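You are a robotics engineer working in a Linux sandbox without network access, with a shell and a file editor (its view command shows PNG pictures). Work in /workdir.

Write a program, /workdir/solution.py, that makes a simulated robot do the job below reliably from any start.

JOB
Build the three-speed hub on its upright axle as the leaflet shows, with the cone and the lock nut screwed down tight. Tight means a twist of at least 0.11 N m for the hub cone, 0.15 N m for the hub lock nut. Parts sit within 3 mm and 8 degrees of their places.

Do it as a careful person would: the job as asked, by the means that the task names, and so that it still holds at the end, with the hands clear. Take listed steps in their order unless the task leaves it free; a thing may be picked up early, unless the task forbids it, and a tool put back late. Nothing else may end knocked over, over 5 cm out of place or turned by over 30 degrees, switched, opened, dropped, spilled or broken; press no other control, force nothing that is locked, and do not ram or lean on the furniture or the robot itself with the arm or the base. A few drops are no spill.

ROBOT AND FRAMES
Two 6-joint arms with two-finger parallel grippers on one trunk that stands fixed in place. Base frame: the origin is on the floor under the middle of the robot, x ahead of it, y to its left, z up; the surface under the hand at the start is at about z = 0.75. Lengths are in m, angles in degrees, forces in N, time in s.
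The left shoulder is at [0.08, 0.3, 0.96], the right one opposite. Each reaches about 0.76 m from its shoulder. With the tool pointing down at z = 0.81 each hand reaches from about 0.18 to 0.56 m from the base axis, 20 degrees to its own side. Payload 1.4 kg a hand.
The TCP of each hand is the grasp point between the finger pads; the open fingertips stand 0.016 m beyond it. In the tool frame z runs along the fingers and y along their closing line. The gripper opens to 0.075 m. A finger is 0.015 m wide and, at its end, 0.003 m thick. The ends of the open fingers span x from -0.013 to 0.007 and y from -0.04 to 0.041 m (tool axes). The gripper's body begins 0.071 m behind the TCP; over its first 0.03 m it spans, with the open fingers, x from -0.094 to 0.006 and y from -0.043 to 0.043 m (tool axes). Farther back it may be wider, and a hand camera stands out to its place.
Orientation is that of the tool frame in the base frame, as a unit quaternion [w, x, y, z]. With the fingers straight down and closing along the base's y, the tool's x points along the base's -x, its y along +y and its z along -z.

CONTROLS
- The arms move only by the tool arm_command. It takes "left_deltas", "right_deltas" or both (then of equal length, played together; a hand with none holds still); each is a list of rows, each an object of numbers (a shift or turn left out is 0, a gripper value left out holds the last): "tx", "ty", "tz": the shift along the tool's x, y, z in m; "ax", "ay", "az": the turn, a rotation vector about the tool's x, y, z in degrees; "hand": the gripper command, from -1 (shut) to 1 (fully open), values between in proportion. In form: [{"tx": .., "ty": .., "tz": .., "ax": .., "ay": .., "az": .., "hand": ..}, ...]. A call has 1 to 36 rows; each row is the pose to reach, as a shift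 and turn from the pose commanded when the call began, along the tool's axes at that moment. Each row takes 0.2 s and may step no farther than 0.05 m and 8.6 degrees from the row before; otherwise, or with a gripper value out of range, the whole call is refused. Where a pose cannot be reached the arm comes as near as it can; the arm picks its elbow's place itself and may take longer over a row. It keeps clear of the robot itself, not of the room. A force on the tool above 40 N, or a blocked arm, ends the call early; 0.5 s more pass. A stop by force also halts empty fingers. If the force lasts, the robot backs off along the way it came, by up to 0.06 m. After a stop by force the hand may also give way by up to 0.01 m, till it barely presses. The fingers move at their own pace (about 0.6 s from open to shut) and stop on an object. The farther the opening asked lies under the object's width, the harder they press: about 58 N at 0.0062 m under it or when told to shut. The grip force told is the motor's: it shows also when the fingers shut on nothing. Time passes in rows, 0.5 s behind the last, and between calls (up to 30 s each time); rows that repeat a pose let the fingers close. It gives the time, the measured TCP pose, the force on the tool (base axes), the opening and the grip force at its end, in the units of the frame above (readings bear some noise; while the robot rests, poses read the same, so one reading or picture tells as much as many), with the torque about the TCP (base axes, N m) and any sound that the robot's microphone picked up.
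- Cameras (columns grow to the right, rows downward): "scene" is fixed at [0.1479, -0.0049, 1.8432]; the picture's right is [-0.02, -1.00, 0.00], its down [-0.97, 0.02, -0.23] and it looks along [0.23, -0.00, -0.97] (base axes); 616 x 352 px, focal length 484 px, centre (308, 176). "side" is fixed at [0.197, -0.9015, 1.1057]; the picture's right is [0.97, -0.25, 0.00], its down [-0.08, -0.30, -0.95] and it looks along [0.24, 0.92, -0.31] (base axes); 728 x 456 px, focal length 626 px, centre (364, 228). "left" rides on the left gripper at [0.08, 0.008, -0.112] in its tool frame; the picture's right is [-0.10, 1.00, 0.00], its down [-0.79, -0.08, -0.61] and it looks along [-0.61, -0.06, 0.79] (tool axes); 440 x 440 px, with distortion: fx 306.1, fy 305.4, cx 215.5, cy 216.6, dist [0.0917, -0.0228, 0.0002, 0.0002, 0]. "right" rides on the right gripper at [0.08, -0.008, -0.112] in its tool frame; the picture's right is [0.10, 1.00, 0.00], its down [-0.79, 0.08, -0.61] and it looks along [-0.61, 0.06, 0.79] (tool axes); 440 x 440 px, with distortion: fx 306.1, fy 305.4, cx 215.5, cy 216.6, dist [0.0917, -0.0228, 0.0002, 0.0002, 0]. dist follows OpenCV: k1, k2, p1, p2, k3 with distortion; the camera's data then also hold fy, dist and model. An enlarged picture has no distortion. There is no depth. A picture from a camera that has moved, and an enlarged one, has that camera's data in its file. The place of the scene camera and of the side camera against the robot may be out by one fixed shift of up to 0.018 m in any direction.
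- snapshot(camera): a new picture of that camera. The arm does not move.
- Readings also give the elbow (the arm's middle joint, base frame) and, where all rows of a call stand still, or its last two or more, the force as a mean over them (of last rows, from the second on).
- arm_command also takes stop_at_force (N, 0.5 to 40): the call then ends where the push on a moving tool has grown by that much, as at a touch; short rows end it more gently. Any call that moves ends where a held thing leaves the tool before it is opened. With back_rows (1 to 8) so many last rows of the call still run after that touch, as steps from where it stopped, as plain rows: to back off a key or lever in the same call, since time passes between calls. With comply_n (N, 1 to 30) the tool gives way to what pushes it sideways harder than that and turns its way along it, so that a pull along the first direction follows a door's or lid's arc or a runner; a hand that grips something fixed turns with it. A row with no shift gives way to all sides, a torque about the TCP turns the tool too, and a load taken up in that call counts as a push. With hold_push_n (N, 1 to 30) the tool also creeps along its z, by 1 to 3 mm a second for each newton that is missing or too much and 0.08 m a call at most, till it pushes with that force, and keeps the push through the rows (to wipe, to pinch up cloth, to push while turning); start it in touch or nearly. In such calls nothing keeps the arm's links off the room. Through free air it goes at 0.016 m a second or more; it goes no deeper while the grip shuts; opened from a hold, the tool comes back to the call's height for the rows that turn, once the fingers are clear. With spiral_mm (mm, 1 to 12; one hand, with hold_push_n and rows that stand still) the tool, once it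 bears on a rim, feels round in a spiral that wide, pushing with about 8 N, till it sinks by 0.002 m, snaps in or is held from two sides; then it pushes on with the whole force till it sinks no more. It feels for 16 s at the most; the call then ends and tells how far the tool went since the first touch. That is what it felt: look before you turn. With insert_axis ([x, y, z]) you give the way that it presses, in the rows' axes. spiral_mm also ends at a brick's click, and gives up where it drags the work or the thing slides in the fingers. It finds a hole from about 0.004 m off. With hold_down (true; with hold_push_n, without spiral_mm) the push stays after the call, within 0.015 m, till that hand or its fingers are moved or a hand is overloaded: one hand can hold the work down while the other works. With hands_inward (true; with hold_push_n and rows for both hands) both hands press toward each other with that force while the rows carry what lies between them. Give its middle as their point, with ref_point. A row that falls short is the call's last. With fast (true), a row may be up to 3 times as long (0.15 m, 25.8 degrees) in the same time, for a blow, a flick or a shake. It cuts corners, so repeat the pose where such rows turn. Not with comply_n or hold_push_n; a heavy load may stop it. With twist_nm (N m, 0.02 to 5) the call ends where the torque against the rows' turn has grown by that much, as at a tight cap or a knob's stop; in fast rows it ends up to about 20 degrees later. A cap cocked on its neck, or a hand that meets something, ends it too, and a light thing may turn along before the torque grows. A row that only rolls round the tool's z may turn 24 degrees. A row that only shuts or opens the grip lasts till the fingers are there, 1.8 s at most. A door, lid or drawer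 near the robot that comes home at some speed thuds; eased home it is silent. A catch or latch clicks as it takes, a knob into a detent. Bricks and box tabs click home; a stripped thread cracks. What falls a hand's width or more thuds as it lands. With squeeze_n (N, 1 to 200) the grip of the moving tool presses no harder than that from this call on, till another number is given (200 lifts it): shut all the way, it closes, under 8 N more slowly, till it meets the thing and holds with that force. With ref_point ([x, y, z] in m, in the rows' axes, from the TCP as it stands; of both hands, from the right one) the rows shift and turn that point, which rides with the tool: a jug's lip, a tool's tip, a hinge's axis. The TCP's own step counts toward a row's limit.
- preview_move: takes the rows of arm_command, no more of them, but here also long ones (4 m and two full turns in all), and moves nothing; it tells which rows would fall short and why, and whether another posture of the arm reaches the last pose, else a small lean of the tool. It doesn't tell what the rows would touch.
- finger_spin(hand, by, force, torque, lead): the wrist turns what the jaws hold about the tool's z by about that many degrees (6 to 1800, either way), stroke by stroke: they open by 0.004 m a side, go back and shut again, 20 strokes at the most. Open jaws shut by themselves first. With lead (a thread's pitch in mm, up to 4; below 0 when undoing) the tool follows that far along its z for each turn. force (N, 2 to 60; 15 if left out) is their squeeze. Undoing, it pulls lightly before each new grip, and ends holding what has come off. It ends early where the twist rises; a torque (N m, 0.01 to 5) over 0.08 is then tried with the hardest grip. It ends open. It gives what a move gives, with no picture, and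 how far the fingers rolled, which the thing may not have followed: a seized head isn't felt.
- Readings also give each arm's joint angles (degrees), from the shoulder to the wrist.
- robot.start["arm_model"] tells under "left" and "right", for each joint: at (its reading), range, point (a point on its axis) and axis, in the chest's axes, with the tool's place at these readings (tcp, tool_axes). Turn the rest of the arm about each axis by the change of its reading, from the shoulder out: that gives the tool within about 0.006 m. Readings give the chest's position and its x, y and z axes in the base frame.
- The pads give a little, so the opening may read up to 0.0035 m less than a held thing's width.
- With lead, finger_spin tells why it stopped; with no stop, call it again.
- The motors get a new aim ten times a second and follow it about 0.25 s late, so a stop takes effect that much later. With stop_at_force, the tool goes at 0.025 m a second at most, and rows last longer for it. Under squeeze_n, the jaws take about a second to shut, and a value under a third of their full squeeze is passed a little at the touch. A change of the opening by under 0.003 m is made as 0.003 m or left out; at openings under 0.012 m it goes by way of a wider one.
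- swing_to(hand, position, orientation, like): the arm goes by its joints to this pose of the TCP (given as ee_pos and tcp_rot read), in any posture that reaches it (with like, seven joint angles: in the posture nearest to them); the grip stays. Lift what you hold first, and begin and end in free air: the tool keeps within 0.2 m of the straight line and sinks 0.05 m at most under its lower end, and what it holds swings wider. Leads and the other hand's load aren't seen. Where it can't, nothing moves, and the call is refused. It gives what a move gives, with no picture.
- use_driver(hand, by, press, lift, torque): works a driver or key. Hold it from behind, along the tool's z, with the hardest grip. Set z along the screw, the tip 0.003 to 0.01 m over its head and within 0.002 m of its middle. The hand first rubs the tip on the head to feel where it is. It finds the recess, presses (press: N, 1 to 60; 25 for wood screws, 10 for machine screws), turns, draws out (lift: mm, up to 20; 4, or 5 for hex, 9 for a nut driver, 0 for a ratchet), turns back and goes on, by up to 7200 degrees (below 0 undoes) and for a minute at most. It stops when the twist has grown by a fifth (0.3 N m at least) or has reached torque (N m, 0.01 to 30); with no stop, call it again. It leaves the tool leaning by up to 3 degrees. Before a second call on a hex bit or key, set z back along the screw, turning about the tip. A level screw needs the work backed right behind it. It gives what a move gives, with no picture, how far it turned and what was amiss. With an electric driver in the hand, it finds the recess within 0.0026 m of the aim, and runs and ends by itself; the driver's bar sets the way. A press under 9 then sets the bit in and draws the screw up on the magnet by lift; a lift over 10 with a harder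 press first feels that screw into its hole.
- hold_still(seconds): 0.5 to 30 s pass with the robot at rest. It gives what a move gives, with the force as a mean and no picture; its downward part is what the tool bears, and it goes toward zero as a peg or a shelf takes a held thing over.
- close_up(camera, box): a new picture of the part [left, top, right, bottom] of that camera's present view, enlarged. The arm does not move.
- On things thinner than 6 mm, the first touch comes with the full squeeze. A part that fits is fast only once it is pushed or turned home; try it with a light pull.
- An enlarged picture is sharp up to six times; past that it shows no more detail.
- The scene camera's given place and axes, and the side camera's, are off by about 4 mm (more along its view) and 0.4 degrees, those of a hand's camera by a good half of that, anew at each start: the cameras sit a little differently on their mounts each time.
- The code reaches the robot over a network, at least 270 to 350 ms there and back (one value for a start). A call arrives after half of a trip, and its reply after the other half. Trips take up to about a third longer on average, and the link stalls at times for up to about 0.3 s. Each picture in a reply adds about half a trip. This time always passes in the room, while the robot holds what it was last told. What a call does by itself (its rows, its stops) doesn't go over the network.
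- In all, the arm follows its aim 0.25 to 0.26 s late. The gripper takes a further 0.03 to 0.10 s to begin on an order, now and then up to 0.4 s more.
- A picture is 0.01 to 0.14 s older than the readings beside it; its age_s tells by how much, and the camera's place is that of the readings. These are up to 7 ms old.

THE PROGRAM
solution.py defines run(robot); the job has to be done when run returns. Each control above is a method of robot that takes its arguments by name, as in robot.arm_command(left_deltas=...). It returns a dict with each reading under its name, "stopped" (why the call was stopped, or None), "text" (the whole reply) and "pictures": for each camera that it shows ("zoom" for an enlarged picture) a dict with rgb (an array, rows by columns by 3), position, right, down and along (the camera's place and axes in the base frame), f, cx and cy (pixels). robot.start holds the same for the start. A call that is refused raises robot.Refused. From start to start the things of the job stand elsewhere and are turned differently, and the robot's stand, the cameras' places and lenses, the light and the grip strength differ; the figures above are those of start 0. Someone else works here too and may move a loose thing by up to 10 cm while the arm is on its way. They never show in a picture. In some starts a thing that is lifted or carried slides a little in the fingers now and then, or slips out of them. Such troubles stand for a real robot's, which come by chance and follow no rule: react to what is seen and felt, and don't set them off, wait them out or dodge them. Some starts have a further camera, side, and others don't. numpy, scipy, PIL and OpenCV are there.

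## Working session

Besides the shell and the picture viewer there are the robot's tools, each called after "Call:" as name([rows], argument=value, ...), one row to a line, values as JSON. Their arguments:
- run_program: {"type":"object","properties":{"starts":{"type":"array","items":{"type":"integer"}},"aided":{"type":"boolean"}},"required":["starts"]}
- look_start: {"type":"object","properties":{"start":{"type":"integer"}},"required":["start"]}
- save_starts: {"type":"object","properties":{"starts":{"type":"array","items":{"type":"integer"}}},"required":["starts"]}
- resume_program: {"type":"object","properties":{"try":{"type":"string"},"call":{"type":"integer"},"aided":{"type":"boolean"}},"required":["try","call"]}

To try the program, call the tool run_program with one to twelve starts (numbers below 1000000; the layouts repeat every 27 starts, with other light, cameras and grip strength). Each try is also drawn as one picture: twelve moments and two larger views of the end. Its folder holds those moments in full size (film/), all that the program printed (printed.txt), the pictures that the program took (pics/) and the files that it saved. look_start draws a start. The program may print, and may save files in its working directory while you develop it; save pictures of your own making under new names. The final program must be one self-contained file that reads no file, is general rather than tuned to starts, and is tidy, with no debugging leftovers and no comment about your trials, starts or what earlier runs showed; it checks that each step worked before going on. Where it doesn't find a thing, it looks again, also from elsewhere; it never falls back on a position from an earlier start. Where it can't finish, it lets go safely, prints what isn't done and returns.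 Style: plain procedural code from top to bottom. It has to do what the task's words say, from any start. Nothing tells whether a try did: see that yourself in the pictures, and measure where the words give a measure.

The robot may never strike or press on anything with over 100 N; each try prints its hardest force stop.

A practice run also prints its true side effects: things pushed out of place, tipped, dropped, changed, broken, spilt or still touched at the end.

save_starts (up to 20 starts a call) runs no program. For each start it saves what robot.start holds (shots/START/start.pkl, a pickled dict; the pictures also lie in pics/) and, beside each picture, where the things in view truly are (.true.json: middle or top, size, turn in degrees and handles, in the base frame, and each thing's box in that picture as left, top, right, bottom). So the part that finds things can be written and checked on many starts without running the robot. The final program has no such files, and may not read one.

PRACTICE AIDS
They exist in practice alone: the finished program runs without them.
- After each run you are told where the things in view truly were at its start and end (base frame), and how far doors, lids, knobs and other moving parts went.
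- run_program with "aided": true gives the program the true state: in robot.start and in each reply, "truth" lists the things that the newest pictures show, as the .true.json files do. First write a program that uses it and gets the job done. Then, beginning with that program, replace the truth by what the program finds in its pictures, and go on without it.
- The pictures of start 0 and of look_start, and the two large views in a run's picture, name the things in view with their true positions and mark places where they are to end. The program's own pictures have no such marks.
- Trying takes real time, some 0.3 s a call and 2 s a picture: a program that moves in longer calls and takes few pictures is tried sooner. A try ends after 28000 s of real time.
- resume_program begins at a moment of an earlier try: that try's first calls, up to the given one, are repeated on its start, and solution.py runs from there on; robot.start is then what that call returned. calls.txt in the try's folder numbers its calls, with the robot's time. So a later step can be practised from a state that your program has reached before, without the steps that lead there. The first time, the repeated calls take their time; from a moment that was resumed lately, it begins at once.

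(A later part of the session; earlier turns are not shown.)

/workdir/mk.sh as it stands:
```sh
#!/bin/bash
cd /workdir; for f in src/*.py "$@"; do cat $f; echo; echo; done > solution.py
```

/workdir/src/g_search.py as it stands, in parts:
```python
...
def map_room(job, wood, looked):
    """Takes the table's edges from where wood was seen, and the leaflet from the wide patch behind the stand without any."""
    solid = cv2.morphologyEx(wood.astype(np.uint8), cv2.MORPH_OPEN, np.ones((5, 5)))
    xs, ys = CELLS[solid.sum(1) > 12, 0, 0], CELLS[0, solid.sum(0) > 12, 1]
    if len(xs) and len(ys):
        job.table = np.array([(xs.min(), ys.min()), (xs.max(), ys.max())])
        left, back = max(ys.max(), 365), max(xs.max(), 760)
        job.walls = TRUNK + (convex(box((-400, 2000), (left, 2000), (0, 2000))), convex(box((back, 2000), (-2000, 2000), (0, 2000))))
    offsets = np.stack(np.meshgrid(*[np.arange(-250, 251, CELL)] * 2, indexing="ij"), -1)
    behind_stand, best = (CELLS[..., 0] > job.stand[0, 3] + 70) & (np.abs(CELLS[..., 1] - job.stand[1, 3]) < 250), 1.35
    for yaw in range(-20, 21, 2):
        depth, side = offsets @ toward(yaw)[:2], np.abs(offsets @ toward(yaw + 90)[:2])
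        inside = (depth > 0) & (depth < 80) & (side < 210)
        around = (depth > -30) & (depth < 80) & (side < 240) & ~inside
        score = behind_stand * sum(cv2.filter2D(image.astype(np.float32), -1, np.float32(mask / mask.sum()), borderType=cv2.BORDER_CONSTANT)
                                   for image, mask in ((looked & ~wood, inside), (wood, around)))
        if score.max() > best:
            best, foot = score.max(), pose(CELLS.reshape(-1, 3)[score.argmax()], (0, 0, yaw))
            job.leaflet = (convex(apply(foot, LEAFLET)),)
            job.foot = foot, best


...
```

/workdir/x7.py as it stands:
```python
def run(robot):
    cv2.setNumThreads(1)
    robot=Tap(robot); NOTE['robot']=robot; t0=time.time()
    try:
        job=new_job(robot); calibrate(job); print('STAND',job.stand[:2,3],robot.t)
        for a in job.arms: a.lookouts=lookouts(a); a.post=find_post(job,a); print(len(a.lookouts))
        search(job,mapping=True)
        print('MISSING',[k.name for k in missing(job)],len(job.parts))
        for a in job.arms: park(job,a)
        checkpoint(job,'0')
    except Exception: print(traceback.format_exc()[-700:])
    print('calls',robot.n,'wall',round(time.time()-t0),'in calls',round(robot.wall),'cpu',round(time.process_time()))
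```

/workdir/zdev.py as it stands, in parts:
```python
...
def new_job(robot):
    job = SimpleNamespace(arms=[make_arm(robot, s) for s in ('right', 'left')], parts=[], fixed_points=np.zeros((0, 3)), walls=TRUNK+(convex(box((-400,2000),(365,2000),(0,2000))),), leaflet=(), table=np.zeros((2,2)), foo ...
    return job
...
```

Call:
run_program(starts=[1,2,4,5,6,7,8,9,10])

```text
start 1: the program ran to its end; ended at 4 s after 3 calls; force stops 0; side effects: none; picture: runs/023_start1/film.png
truly, at the start (base frame, m): large hub ball cage middle [0.229, 0.26, 0.753], turned -20.0 degrees; sprocket driver middle [0.463, 0.133, 0.762], turned 166.0 degrees; brass ball ring middle [0.33, 0.386, 0.756], turned 57.0 degrees; red clutch spring middle [0.591, 0.263, 0.754], turned 163.0 degrees; sliding clutch middle [0.502, -0.035, 0.754], turned -65.0 degrees; planet carrier middle [0.396, 0.297, 0.764], turned 58.0 degrees; toothed gear ring middle [0.294, 0.108, 0.771], turned -141.0 degrees; pawl plate middle [0.519, -0.356, 0.759], turned 11.0 degrees; hub shell middle [0.334, -0.277, 0.792], turned 92.0 degrees; small hub ball cage middle [0.451, -0.165, 0.753], turned -147.0 degrees; green axle spacer middle [0.327, -0.382, 0.754], turned -96.0 degrees; planet gear middle [0.301, -0.204, 0.756], turned 33.0 degrees; planet gear middle [0.41, -0.072, 0.756], turned 57.0 degrees; planet gear middle [0.507, 0.334, 0.756], turned 39.0 degrees; blue pawl middle [0.403, 0.023, 0.755], turned 11.0 degrees; blue pawl middle [0.515, -0.265, 0.755], turned 7.0 degrees
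truly, at the end (base frame, m): large hub ball cage middle [0.229, 0.26, 0.753], turned -20.0 degrees; sprocket driver middle [0.463, 0.133, 0.762], turned 166.0 degrees; brass ball ring middle [0.33, 0.386, 0.756], turned 57.0 degrees; red clutch spring middle [0.591, 0.263, 0.754], turned 163.0 degrees; sliding clutch middle [0.502, -0.035, 0.754], turned -65.0 degrees; planet carrier middle [0.396, 0.297, 0.764], turned 58.0 degrees; toothed gear ring middle [0.294, 0.108, 0.771], turned -141.0 degrees; pawl plate middle [0.519, -0.356, 0.759], turned 11.0 degrees; hub shell middle [0.334, -0.277, 0.792], turned 92.0 degrees; small hub ball cage middle [0.451, -0.165, 0.753], turned -147.0 degrees; green axle spacer middle [0.327, -0.382, 0.754], turned -96.0 degrees; planet gear middle [0.301, -0.204, 0.756], turned 33.0 degrees; planet gear middle [0.41, -0.072, 0.756], turned 57.0 degrees; planet gear middle [0.507, 0.334, 0.756], turned 39.0 degrees; blue pawl middle [0.403, 0.023, 0.755], turned 11.0 degrees; blue pawl middle [0.515, -0.265, 0.755], turned 7.0 degrees

start 2: the program ran to its end; ended at 4 s after 3 calls; force stops 0; side effects: none; picture: runs/023_start2/film.png
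truly, at the start (base frame, m): large hub ball cage middle [0.449, 0.323, 0.753], turned 81.0 degrees; sprocket driver middle [0.466, 0.151, 0.762], turned 60.0 degrees; brass ball ring middle [0.311, 0.34, 0.756], turned -134.0 degrees; red clutch spring middle [0.26, 0.01, 0.754], turned -167.0 degrees; sliding clutch middle [0.495, 0.445, 0.754], turned 40.0 degrees; planet carrier middle [0.201, 0.113, 0.764], turned -23.0 degrees; toothed gear ring middle [0.379, 0.134, 0.771], turned 19.0 degrees; pawl plate middle [0.538, -0.295, 0.759], turned 126.0 degrees; hub shell middle [0.229, -0.261, 0.792], turned 158.0 degrees; small hub ball cage middle [0.276, -0.132, 0.753], turned 40.0 degrees; green axle spacer middle [0.327, 0.045, 0.754], turned 78.0 degrees; planet gear middle [0.346, 0.21, 0.756], turned -87.0 degrees; planet gear middle [0.378, 0.357, 0.756], turned -24.0 degrees; planet gear middle [0.446, 0.368, 0.756], turned -172.0 degrees; blue pawl middle [0.318, -0.267, 0.755], turned 140.0 degrees; blue pawl middle [0.323, -0.1, 0.755], turned -112.0 degrees
truly, at the end (base frame, m): large hub ball cage middle [0.449, 0.323, 0.753], turned 81.0 degrees; sprocket driver middle [0.466, 0.151, 0.762], turned 60.0 degrees; brass ball ring middle [0.311, 0.34, 0.756], turned -134.0 degrees; red clutch spring middle [0.26, 0.01, 0.754], turned -167.0 degrees; sliding clutch middle [0.495, 0.445, 0.754], turned 40.0 degrees; planet carrier middle [0.201, 0.113, 0.764], turned -23.0 degrees; toothed gear ring middle [0.379, 0.134, 0.771], turned 19.0 degrees; pawl plate middle [0.538, -0.295, 0.759], turned 126.0 degrees; hub shell middle [0.229, -0.261, 0.792], turned 158.0 degrees; small hub ball cage middle [0.276, -0.132, 0.753], turned 40.0 degrees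; green axle spacer middle [0.327, 0.045, 0.754], turned 78.0 degrees; planet gear middle [0.346, 0.21, 0.756], turned -87.0 degrees; planet gear middle [0.378, 0.357, 0.756], turned -24.0 degrees; planet gear middle [0.446, 0.368, 0.756], turned -172.0 degrees; blue pawl middle [0.318, -0.267, 0.755], turned 140.0 degrees; blue pawl middle [0.323, -0.1, 0.755], turned -112.0 degrees

start 4: the program ran to its end; ended at 4 s after 3 calls; force stops 0; side effects: none; picture: runs/023_start4/film.png
truly, at the start (base frame, m): large hub ball cage middle [0.521, -0.019, 0.753], turned -146.0 degrees; sprocket driver middle [0.281, 0.369, 0.762], turned 65.0 degrees; brass ball ring middle [0.4, 0.411, 0.756], turned -141.0 degrees; red clutch spring middle [0.483, 0.205, 0.754], turned -54.0 degrees; sliding clutch middle [0.53, 0.081, 0.754], turned 172.0 degrees; planet carrier middle [0.514, 0.31, 0.764], turned 1.0 degrees; toothed gear ring middle [0.45, -0.027, 0.771], turned -49.0 degrees; pawl plate middle [0.562, 0.217, 0.759], turned 24.0 degrees; hub shell middle [0.371, -0.248, 0.792], turned -91.0 degrees; small hub ball cage middle [0.384, 0.039, 0.753], turned 85.0 degrees; green axle spacer middle [0.305, 0.021, 0.754], turned -109.0 degrees; planet gear middle [0.294, 0.25, 0.756], turned -77.0 degrees; planet gear middle [0.391, -0.098, 0.756], turned -163.0 degrees; planet gear middle [0.269, 0.303, 0.756], turned 144.0 degrees; blue pawl middle [0.365, 0.172, 0.755], turned -48.0 degrees; blue pawl middle [0.341, 0.206, 0.755], turned -46.0 degrees
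truly, at the end (base frame, m): large hub ball cage middle [0.521, -0.019, 0.753], turned -146.0 degrees; sprocket driver middle [0.281, 0.369, 0.762], turned 65.0 degrees; brass ball ring middle [0.4, 0.411, 0.756], turned -141.0 degrees; red clutch spring middle [0.483, 0.205, 0.754], turned -54.0 degrees; sliding clutch middle [0.53, 0.081, 0.754], turned 172.0 degrees; planet carrier middle [0.514, 0.31, 0.764], turned 1.0 degrees; toothed gear ring middle [0.45, -0.027, 0.771], turned -49.0 degrees; pawl plate middle [0.562, 0.217, 0.759], turned 24.0 degrees; hub shell middle [0.371, -0.248, 0.792], turned -91.0 degrees; small hub ball cage middle [0.384, 0.039, 0.753], turned 85.0 degrees; green axle spacer middle [0.305, 0.021, 0.754], turned -109.0 degrees; planet gear middle [0.294, 0.25, 0.756], turned -77.0 degrees; planet gear middle [0.391, -0.098, 0.756], turned -163.0 degrees; planet gear middle [0.269, 0.303, 0.756], turned 144.0 degrees; blue pawl middle [0.365, 0.172, 0.755], turned -48.0 degrees; blue pawl middle [0.341, 0.206, 0.755], turned -46.0 degrees

start 5: the program ran to its end; ended at 5 s after 3 calls; force stops 0; side effects: none; picture: runs/023_start5/film.png
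truly, at the start (base frame, m): large hub ball cage middle [0.405, 0.231, 0.753], turned -96.0 degrees; sprocket driver middle [0.502, 0.363, 0.762], turned 25.0 degrees; brass ball ring middle [0.482, 0.191, 0.756], turned 41.0 degrees; red clutch spring middle [0.592, 0.257, 0.754], turned 117.0 degrees; sliding clutch middle [0.575, 0.034, 0.754], turned -119.0 degrees; planet carrier middle [0.523, -0.051, 0.764], turned -104.0 degrees; toothed gear ring middle [0.324, -0.133, 0.771], turned 124.0 degrees; pawl plate middle [0.345, 0.074, 0.759], turned -72.0 degrees; hub shell middle [0.52, -0.176, 0.792], turned 174.0 degrees; small hub ball cage middle [0.363, -0.059, 0.753], turned 41.0 degrees; green axle spacer middle [0.596, -0.04, 0.754], turned 46.0 degrees; planet gear middle [0.623, 0.068, 0.756], turned -171.0 degrees; planet gear middle [0.661, 0.023, 0.756], turned 0.0 degrees; planet gear middle [0.57, 0.144, 0.756], turned 85.0 degrees; blue pawl middle [0.41, 0.144, 0.755], turned -39.0 degrees; blue pawl middle [0.387, 0.009, 0.755], turned -158.0 degrees
truly, at the end (base frame, m): large hub ball cage middle [0.405, 0.231, 0.753], turned -96.0 degrees; sprocket driver middle [0.502, 0.363, 0.762], turned 25.0 degrees; brass ball ring middle [0.482, 0.191, 0.756], turned 41.0 degrees; red clutch spring middle [0.592, 0.257, 0.754], turned 117.0 degrees; sliding clutch middle [0.575, 0.034, 0.754], turned -119.0 degrees; planet carrier middle [0.523, -0.051, 0.764], turned -104.0 degrees; toothed gear ring middle [0.324, -0.133, 0.771], turned 124.0 degrees; pawl plate middle [0.345, 0.074, 0.759], turned -72.0 degrees; hub shell middle [0.52, -0.176, 0.792], turned 174.0 degrees; small hub ball cage middle [0.363, -0.059, 0.753], turned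 41.0 degrees; green axle spacer middle [0.596, -0.04, 0.754], turned 46.0 degrees; planet gear middle [0.623, 0.068, 0.756], turned -171.0 degrees; planet gear middle [0.661, 0.023, 0.756], turned 0.0 degrees; planet gear middle [0.57, 0.144, 0.756], turned 85.0 degrees; blue pawl middle [0.41, 0.144, 0.755], turned -39.0 degrees; blue pawl middle [0.387, 0.009, 0.755], turned -158.0 degrees

start 6: the program ran to its end; ended at 4 s after 3 calls; force stops 0; side effects: none; picture: runs/023_start6/film.png
truly, at the start (base frame, m): large hub ball cage middle [0.432, 0.305, 0.753], turned -77.0 degrees; sprocket driver middle [0.313, 0.014, 0.762], turned 10.0 degrees; brass ball ring middle [0.366, 0.253, 0.756], turned 87.0 degrees; red clutch spring middle [0.284, 0.392, 0.754], turned 100.0 degrees; sliding clutch middle [0.286, 0.185, 0.754], turned 147.0 degrees; planet carrier middle [0.32, 0.108, 0.764], turned 111.0 degrees; toothed gear ring middle [0.411, -0.172, 0.771], turned -1.0 degrees; pawl plate middle [0.402, -0.332, 0.759], turned 14.0 degrees; hub shell middle [0.519, -0.002, 0.792], turned -135.0 degrees; small hub ball cage middle [0.348, -0.259, 0.753], turned 180.0 degrees; green axle spacer middle [0.567, -0.221, 0.754], turned -161.0 degrees; planet gear middle [0.403, -0.067, 0.756], turned -25.0 degrees; planet gear middle [0.553, 0.388, 0.756], turned -40.0 degrees; planet gear middle [0.443, 0.14, 0.756], turned 110.0 degrees; blue pawl middle [0.408, -0.117, 0.755], turned -121.0 degrees; blue pawl middle [0.486, -0.425, 0.755], turned 84.0 degrees
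truly, at the end (base frame, m): large hub ball cage middle [0.432, 0.305, 0.753], turned -77.0 degrees; sprocket driver middle [0.313, 0.014, 0.762], turned 10.0 degrees; brass ball ring middle [0.366, 0.253, 0.756], turned 87.0 degrees; red clutch spring middle [0.284, 0.392, 0.754], turned 100.0 degrees; sliding clutch middle [0.286, 0.185, 0.754], turned 147.0 degrees; planet carrier middle [0.32, 0.108, 0.764], turned 111.0 degrees; toothed gear ring middle [0.411, -0.172, 0.771], turned -1.0 degrees; pawl plate middle [0.402, -0.332, 0.759], turned 14.0 degrees; hub shell middle [0.519, -0.002, 0.792], turned -135.0 degrees; small hub ball cage middle [0.348, -0.259, 0.753], turned 180.0 degrees; green axle spacer middle [0.567, -0.221, 0.754], turned -161.0 degrees; planet gear middle [0.403, -0.067, 0.756], turned -25.0 degrees; planet gear middle [0.553, 0.388, 0.756], turned -40.0 degrees; planet gear middle [0.443, 0.14, 0.756], turned 110.0 degrees; blue pawl middle [0.408, -0.117, 0.755], turned -121.0 degrees; blue pawl middle [0.486, -0.425, 0.755], turned 84.0 degrees

start 7: the program ran to its end; ended at 5 s after 3 calls; force stops 0; side effects: none; picture: runs/023_start7/film.png
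truly, at the start (base frame, m): large hub ball cage middle [0.317, 0.298, 0.753], turned -156.0 degrees; sprocket driver middle [0.458, 0.384, 0.762], turned -66.0 degrees; brass ball ring middle [0.567, 0.473, 0.756], turned -64.0 degrees; red clutch spring middle [0.322, -0.029, 0.754], turned 101.0 degrees; sliding clutch middle [0.264, 0.24, 0.754], turned 172.0 degrees; planet carrier middle [0.58, -0.114, 0.764], turned -118.0 degrees; toothed gear ring middle [0.296, 0.158, 0.771], turned 171.0 degrees; pawl plate middle [0.454, -0.21, 0.759], turned -100.0 degrees; hub shell middle [0.544, -0.288, 0.792], turned -13.0 degrees; small hub ball cage middle [0.48, -0.143, 0.753], turned -62.0 degrees; green axle spacer middle [0.359, -0.072, 0.754], turned 95.0 degrees; planet gear middle [0.378, 0.172, 0.756], turned 145.0 degrees; planet gear middle [0.495, 0.281, 0.756], turned 62.0 degrees; planet gear middle [0.478, 0.018, 0.756], turned 112.0 degrees; blue pawl middle [0.388, 0.012, 0.755], turned -121.0 degrees; blue pawl middle [0.508, 0.008, 0.755], turned -170.0 degrees
truly, at the end (base frame, m): large hub ball cage middle [0.317, 0.298, 0.753], turned -156.0 degrees; sprocket driver middle [0.458, 0.384, 0.762], turned -66.0 degrees; brass ball ring middle [0.567, 0.473, 0.756], turned -64.0 degrees; red clutch spring middle [0.322, -0.029, 0.754], turned 101.0 degrees; sliding clutch middle [0.264, 0.24, 0.754], turned 172.0 degrees; planet carrier middle [0.58, -0.114, 0.764], turned -118.0 degrees; toothed gear ring middle [0.296, 0.158, 0.771], turned 171.0 degrees; pawl plate middle [0.454, -0.21, 0.759], turned -100.0 degrees; hub shell middle [0.544, -0.288, 0.792], turned -13.0 degrees; small hub ball cage middle [0.48, -0.143, 0.753],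 turned -62.0 degrees; green axle spacer middle [0.359, -0.072, 0.754], turned 95.0 degrees; planet gear middle [0.378, 0.172, 0.756], turned 145.0 degrees; planet gear middle [0.495, 0.281, 0.756], turned 62.0 degrees; planet gear middle [0.478, 0.018, 0.756], turned 112.0 degrees; blue pawl middle [0.388, 0.012, 0.755], turned -121.0 degrees; blue pawl middle [0.508, 0.008, 0.755], turned -170.0 degrees

start 8: the program ran to its end; ended at 4 s after 3 calls; force stops 0; side effects: none; picture: runs/023_start8/film.png
truly, at the start (base frame, m): large hub ball cage middle [0.398, 0.29, 0.753], turned 15.0 degrees; sprocket driver middle [0.295, 0.244, 0.762], turned 154.0 degrees; brass ball ring middle [0.269, 0.117, 0.756], turned 135.0 degrees; red clutch spring middle [0.514, 0.246, 0.754], turned 58.0 degrees; sliding clutch middle [0.385, -0.106, 0.754], turned -173.0 degrees; planet carrier middle [0.419, 0.024, 0.764], turned -100.0 degrees; toothed gear ring middle [0.292, -0.303, 0.771], turned 115.0 degrees; pawl plate middle [0.448, -0.423, 0.759], turned 180.0 degrees; hub shell middle [0.282, -0.455, 0.792], turned 66.0 degrees; small hub ball cage middle [0.406, -0.478, 0.753], turned -14.0 degrees; green axle spacer middle [0.574, -0.02, 0.754], turned -73.0 degrees; planet gear middle [0.579, 0.075, 0.756], turned 115.0 degrees; planet gear middle [0.542, 0.045, 0.756], turned -105.0 degrees; planet gear middle [0.486, 0.135, 0.756], turned 86.0 degrees; blue pawl middle [0.554, 0.171, 0.755], turned -49.0 degrees; blue pawl middle [0.493, -0.27, 0.755], turned -2.0 degrees
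truly, at the end (base frame, m): large hub ball cage middle [0.398, 0.29, 0.753], turned 15.0 degrees; brass ball ring middle [0.269, 0.117, 0.756], turned 135.0 degrees; red clutch spring middle [0.514, 0.246, 0.754], turned 58.0 degrees; sliding clutch middle [0.385, -0.106, 0.754], turned -173.0 degrees; planet carrier middle [0.419, 0.024, 0.764], turned -100.0 degrees; toothed gear ring middle [0.292, -0.303, 0.771], turned 115.0 degrees; pawl plate middle [0.448, -0.423, 0.759], turned 180.0 degrees; hub shell middle [0.282, -0.455, 0.792], turned 66.0 degrees; small hub ball cage middle [0.406, -0.478, 0.753], turned -14.0 degrees; green axle spacer middle [0.574, -0.02, 0.754], turned -73.0 degrees; planet gear middle [0.579, 0.075, 0.756], turned 115.0 degrees; planet gear middle [0.542, 0.045, 0.756], turned -105.0 degrees; planet gear middle [0.486, 0.135, 0.756], turned 86.0 degrees; blue pawl middle [0.554, 0.171, 0.755], turned -49.0 degrees; blue pawl middle [0.493, -0.27, 0.755], turned -2.0 degrees; hub cone middle [0.389, -0.243, 0.755], turned 53.0 degrees

start 9: the program ran to its end; ended at 5 s after 3 calls; force stops 0; side effects: none; picture: runs/023_start9/film.png
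truly, at the start (base frame, m): large hub ball cage middle [0.533, 0.025, 0.753], turned 101.0 degrees; sprocket driver middle [0.51, 0.401, 0.762], turned -131.0 degrees; brass ball ring middle [0.383, 0.272, 0.756], turned -62.0 degrees; red clutch spring middle [0.398, -0.043, 0.754], turned 31.0 degrees; sliding clutch middle [0.485, 0.09, 0.754], turned -29.0 degrees; planet carrier middle [0.306, 0.14, 0.764], turned -91.0 degrees; toothed gear ring middle [0.32, -0.048, 0.771], turned 115.0 degrees; pawl plate middle [0.511, -0.134, 0.759], turned -27.0 degrees; hub shell middle [0.576, -0.421, 0.792], turned 62.0 degrees; small hub ball cage middle [0.344, -0.263, 0.753], turned 4.0 degrees; green axle spacer middle [0.366, -0.331, 0.754], turned -35.0 degrees; planet gear middle [0.414, 0.098, 0.756], turned -60.0 degrees; planet gear middle [0.603, 0.222, 0.756], turned 173.0 degrees; planet gear middle [0.541, 0.204, 0.756], turned 42.0 degrees; blue pawl middle [0.423, -0.271, 0.755], turned -125.0 degrees; blue pawl middle [0.466, -0.078, 0.755], turned -94.0 degrees
truly, at the end (base frame, m): large hub ball cage middle [0.533, 0.025, 0.753], turned 101.0 degrees; sprocket driver middle [0.51, 0.401, 0.762], turned -131.0 degrees; brass ball ring middle [0.383, 0.272, 0.756], turned -62.0 degrees; red clutch spring middle [0.398, -0.043, 0.754], turned 31.0 degrees; sliding clutch middle [0.485, 0.09, 0.754], turned -29.0 degrees; planet carrier middle [0.306, 0.14, 0.764], turned -91.0 degrees; toothed gear ring middle [0.32, -0.048, 0.771], turned 115.0 degrees; pawl plate middle [0.511, -0.134, 0.759], turned -27.0 degrees; hub shell middle [0.576, -0.421, 0.792], turned 62.0 degrees; small hub ball cage middle [0.344, -0.263, 0.753], turned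 4.0 degrees; green axle spacer middle [0.366, -0.331, 0.754], turned -35.0 degrees; planet gear middle [0.414, 0.098, 0.756], turned -60.0 degrees; planet gear middle [0.603, 0.222, 0.756], turned 173.0 degrees; planet gear middle [0.541, 0.204, 0.756], turned 42.0 degrees; blue pawl middle [0.423, -0.271, 0.755], turned -125.0 degrees; blue pawl middle [0.466, -0.078, 0.755], turned -94.0 degrees

start 10: the program ran to its end; ended at 4 s after 3 calls; force stops 0; side effects: none; picture: runs/023_start10/film.png
truly, at the start (base frame, m): large hub ball cage middle [0.371, -0.053, 0.753], turned -68.0 degrees; sprocket driver middle [0.428, 0.392, 0.762], turned -82.0 degrees; brass ball ring middle [0.414, 0.264, 0.756], turned 134.0 degrees; red clutch spring middle [0.387, 0.127, 0.754], turned 57.0 degrees; sliding clutch middle [0.335, 0.336, 0.754], turned 147.0 degrees; planet carrier middle [0.265, 0.177, 0.764], turned -46.0 degrees; toothed gear ring middle [0.3, -0.011, 0.771], turned -78.0 degrees; pawl plate middle [0.546, -0.047, 0.759], turned -135.0 degrees; hub shell middle [0.371, -0.374, 0.792], turned 172.0 degrees; small hub ball cage middle [0.44, 0.061, 0.753], turned 2.0 degrees; green axle spacer middle [0.393, -0.16, 0.754], turned 78.0 degrees; planet gear middle [0.536, 0.057, 0.756], turned 104.0 degrees; planet gear middle [0.446, 0.102, 0.756], turned 29.0 degrees; blue pawl middle [0.365, -0.221, 0.755], turned 89.0 degrees; hub cone middle [0.521, -0.163, 0.755], turned -41.0 degrees; hub lock nut middle [0.479, -0.107, 0.754], turned -51.0 degrees
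truly, at the end (base frame, m): large hub ball cage middle [0.371, -0.053, 0.753], turned -68.0 degrees; sprocket driver middle [0.428, 0.392, 0.762], turned -82.0 degrees; brass ball ring middle [0.414, 0.264, 0.756], turned 134.0 degrees; red clutch spring middle [0.387, 0.127, 0.754], turned 57.0 degrees; sliding clutch middle [0.335, 0.336, 0.754], turned 147.0 degrees; planet carrier middle [0.265, 0.177, 0.764], turned -46.0 degrees; toothed gear ring middle [0.3, -0.011, 0.771], turned -78.0 degrees; pawl plate middle [0.546, -0.047, 0.759], turned -135.0 degrees; hub shell middle [0.371, -0.374, 0.792], turned 172.0 degrees; small hub ball cage middle [0.44, 0.061, 0.753], turned 2.0 degrees; green axle spacer middle [0.393, -0.16, 0.754], turned 78.0 degrees; planet gear middle [0.536, 0.057, 0.756], turned 104.0 degrees; planet gear middle [0.446, 0.102, 0.756], turned 29.0 degrees; blue pawl middle [0.365, -0.221, 0.755], turned 89.0 degrees; hub cone middle [0.521, -0.163, 0.755], turned -41.0 degrees; hub lock nut middle [0.479, -0.107, 0.754], turned -51.0 degrees
```

```bash
cd /workdir; cat runs/023_start1/log.txt
```

```text
Traceback (most recent call last):
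  File "solution.py", line 1871, in run
    job=new_job(robot); calibrate(job); print('STAND',job.stand[:2,3],robot.t)
                        ~~~~~~~~~^^^^^
  File "solution.py", line 863, in calibrate
    park(job, arm)
    ~~~~^^^^^^^^^^
  File "solution.py", line 781, in park
    travel(job, arm, parking_pose(arm), settle=1)
    ~~~~~~^^^^^^^^^^^^^^^^^^^^^^^^^^^^^^^^^^^^^^^
  File "solution.py", line 766, in travel
    raise Trouble(f"the {arm.side} arm has no clear way")
<run_path>.Trouble: the left arm has no clear way

calls 3 wall 3 in calls 2 cpu 1
```

```bash
cd /workdir; sed -i 's/(365,2000)/(400,2000)/' zdev.py; sed -i 's/max(ys.max(), 365)/max(ys.max(), 400)/' src/g_search.py; ./mk.sh zdev.py x7.py
```

```text
(no output)
```

Call:
run_program(starts=[6])

```text
start 6: the program ran to its end; ended at 145 s after 99 calls; force stops 0; side effects: none; picture: runs/024_start6/film.png
truly, at the start (base frame, m): large hub ball cage middle [0.432, 0.305, 0.753], turned -77.0 degrees; sprocket driver middle [0.313, 0.014, 0.762], turned 10.0 degrees; brass ball ring middle [0.366, 0.253, 0.756], turned 87.0 degrees; red clutch spring middle [0.284, 0.392, 0.754], turned 100.0 degrees; sliding clutch middle [0.286, 0.185, 0.754], turned 147.0 degrees; planet carrier middle [0.32, 0.108, 0.764], turned 111.0 degrees; toothed gear ring middle [0.411, -0.172, 0.771], turned -1.0 degrees; pawl plate middle [0.402, -0.332, 0.759], turned 14.0 degrees; hub shell middle [0.519, -0.002, 0.792], turned -135.0 degrees; small hub ball cage middle [0.348, -0.259, 0.753], turned 180.0 degrees; green axle spacer middle [0.567, -0.221, 0.754], turned -161.0 degrees; planet gear middle [0.403, -0.067, 0.756], turned -25.0 degrees; planet gear middle [0.553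, 0.388, 0.756], turned -40.0 degrees; planet gear middle [0.443, 0.14, 0.756], turned 110.0 degrees; blue pawl middle [0.408, -0.117, 0.755], turned -121.0 degrees; blue pawl middle [0.486, -0.425, 0.755], turned 84.0 degrees
truly, at the end (base frame, m): large hub ball cage middle [0.432, 0.305, 0.753], turned -77.0 degrees; sprocket driver middle [0.313, 0.014, 0.762], turned 10.0 degrees; brass ball ring middle [0.366, 0.253, 0.756], turned 87.0 degrees; red clutch spring middle [0.284, 0.392, 0.754], turned 100.0 degrees; sliding clutch middle [0.286, 0.185, 0.754], turned 147.0 degrees; planet carrier middle [0.32, 0.108, 0.764], turned 111.0 degrees; toothed gear ring middle [0.411, -0.172, 0.771], turned -1.0 degrees; pawl plate middle [0.402, -0.332, 0.759], turned 14.0 degrees; hub shell middle [0.519, -0.002, 0.792], turned -135.0 degrees; small hub ball cage middle [0.348, -0.259, 0.753], turned 180.0 degrees; green axle spacer middle [0.567, -0.221, 0.754], turned -161.0 degrees; planet gear middle [0.403, -0.067, 0.756], turned -25.0 degrees; planet gear middle [0.553, 0.388, 0.756], turned -40.0 degrees; planet gear middle [0.443, 0.14, 0.756], turned 110.0 degrees; blue pawl middle [0.408, -0.117, 0.755], turned -121.0 degrees; blue pawl middle [0.486, -0.425, 0.755], turned 84.0 degrees
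```

```bash
cd /workdir; cut -c1-170 runs/024_start6/log.txt
```

```text
STAND [449.3  -12.67] 78.1
114
89
63 83 scan right [290. -301. 999.] 0 [215. -495. 680. 0.] None 23784
64 83 identify blue pawl 0.89 (0.91 0.93) | gear ring 0.66 (0.77 0.74) |
64 83 FOUND blue pawl [408.15 -123.28] -25.21 0.89
64 83 identify gear ring 0.66 (0.77 0.74) | lock nut 0.21 (0.52 0.27) |
64 83 FOUND gear ring [410.49 -178.84] -0.0 0.66
64 83 identify 
65 83 identify pawl plate 0.67 (0.89 0.72) | planet carrier 0.32 (0.84 0.34) |
65 83 FOUND pawl plate [397.4 -339.27] 12.6 0.67
65 83 identify 
66 83 identify hub shell 0.69 (0.75 0.78) | planet carrier 0.11 (0.49 0.14) |
66 83 FOUND hub shell [520.02 -12.66] -0.0 0.69
66 83 identify hub cone 0.11 (0.30 0.17) | lock nut 0.10 (0.38 0.15) |
67 83 identify small ball cage 0.80 (0.93 0.82) | large ball cage 0.18 (0.47 0.25) |
67 83 FOUND small ball cage [345.75 -264.97] -0.0 0.8
67 83 identify 
68 83 identify lock nut 0.80 (0.83 0.87) | hub cone 0.10 (0.45 0.14) |
68 83 FOUND lock nut [337.37 -82.75] 71.57 0.8
68 83 identify 
69 83 identify blue pawl 0.81 (0.83 0.89) | lock nut 0.16 (0.28 0.25) |
69 83 FOUND blue pawl [481.18 -434.32] -179.39 0.81
69 83 identify 
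70 83 identify planet gear 0.65 (0.93 0.67) | small ball cage 0.13 (0.58 0.17) |
70 83 FOUND planet gear [403.19 -74.81] 34.43 0.65
70 83 identify 
74 101 scan left [228. 255. 1000.] 12 [195. -495. 740. 470.] None 16221
75 101 identify sprocket driver 0.67 (0.87 0.71) | gear ring 0.10 (0.56 0.13) |
75 101 FOUND sprocket driver [317.8 8.71] -4.3 0.67
75 101 identify 
76 101 identify brass ball ring 0.74 (0.96 0.76) | planet gear 0.17 (0.51 0.22) |
76 101 FOUND brass ball ring [375.76 247.41] -0.0 0.74
76 101 identify planet gear 0.17 (0.29 0.26) |
77 101 identify planet carrier 0.68 (0.81 0.75) | pawl plate 0.32 (0.76 0.36) |
77 101 FOUND planet carrier [326.06 103.68] -10.23 0.68
77 101 identify 
78 101 identify red spring 0.74 (0.92 0.77) |
78 101 FOUND red spring [296.01 387.29] -0.0 0.74
78 101 identify 
79 101 identify sliding clutch 0.70 (0.74 0.81) | hub cone 0.15 (0.45 0.21) |
79 101 FOUND sliding clutch [294.53 181.12] 55.86 0.7
79 101 identify 
80 101 identify large ball cage 0.74 (0.87 0.79) | small ball cage 0.29 (0.65 0.35) |
80 101 FOUND large ball cage [442.33 297.76] 0.0 0.74
80 101 identify 
81 101 identify planet gear 0.65 (0.92 0.68) | small ball cage 0.20 (0.64 0.24) |
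81 101 FOUND planet gear [565.37 377.97] 18.66 0.65
81 101 identify 
84 118 scan right [469. -300. 1001.] 24 [195. -500. 870. 470.] (array([605., -115.]), 4, np.float32(1.68)) 9486
85 118 identify green spacer 0.74 (0.94 0.76) | lock nut 0.23 (0.21 0.38) |
85 118 FOUND green spacer [566.56 -232.06] 0.0 0.74
85 118 identify 
88 124 scan left [468. 300. 1001.] 12 [195. -500. 885. 470.] (array([610., -115.]), 2, np.float32(1.9)) 5002
91 130 scan right [209. -214. 998.] 0 [190. -500. 885. 470.] (array([610., -110.]), 2, np.float32(1.9)) 3073
92 130 identify hub cone 0.70 (0.91 0.73) | lock nut 0.17 (0.61 0.22) |
92 130 FOUND hub cone [509.46 -236.83] -0.0 0.7
92 130 identify 
94 136 scan right [224. -345. 1000.] 0 [190. -500. 885. 470.] (array([610., -110.]), 2, np.float32(1.9)) 1907
97 141 scan left [227. 344. 1000.] 12 [190. -500. 885. 470.] (array([610., -110.]), 2, np.float32(1.9)) 1295
98 141 identify planet gear 0.66 (0.94 0.68) | small ball cage 0.14 (0.62 0.17) |
98 141 FOUND planet gear [448.67 134.88] 15.04 0.66
98 141 identify 
MISSING [] 18
CHECKPOINT 0 call 99 t 145.1
calls 99 wall 131 in calls 90 cpu 35
```

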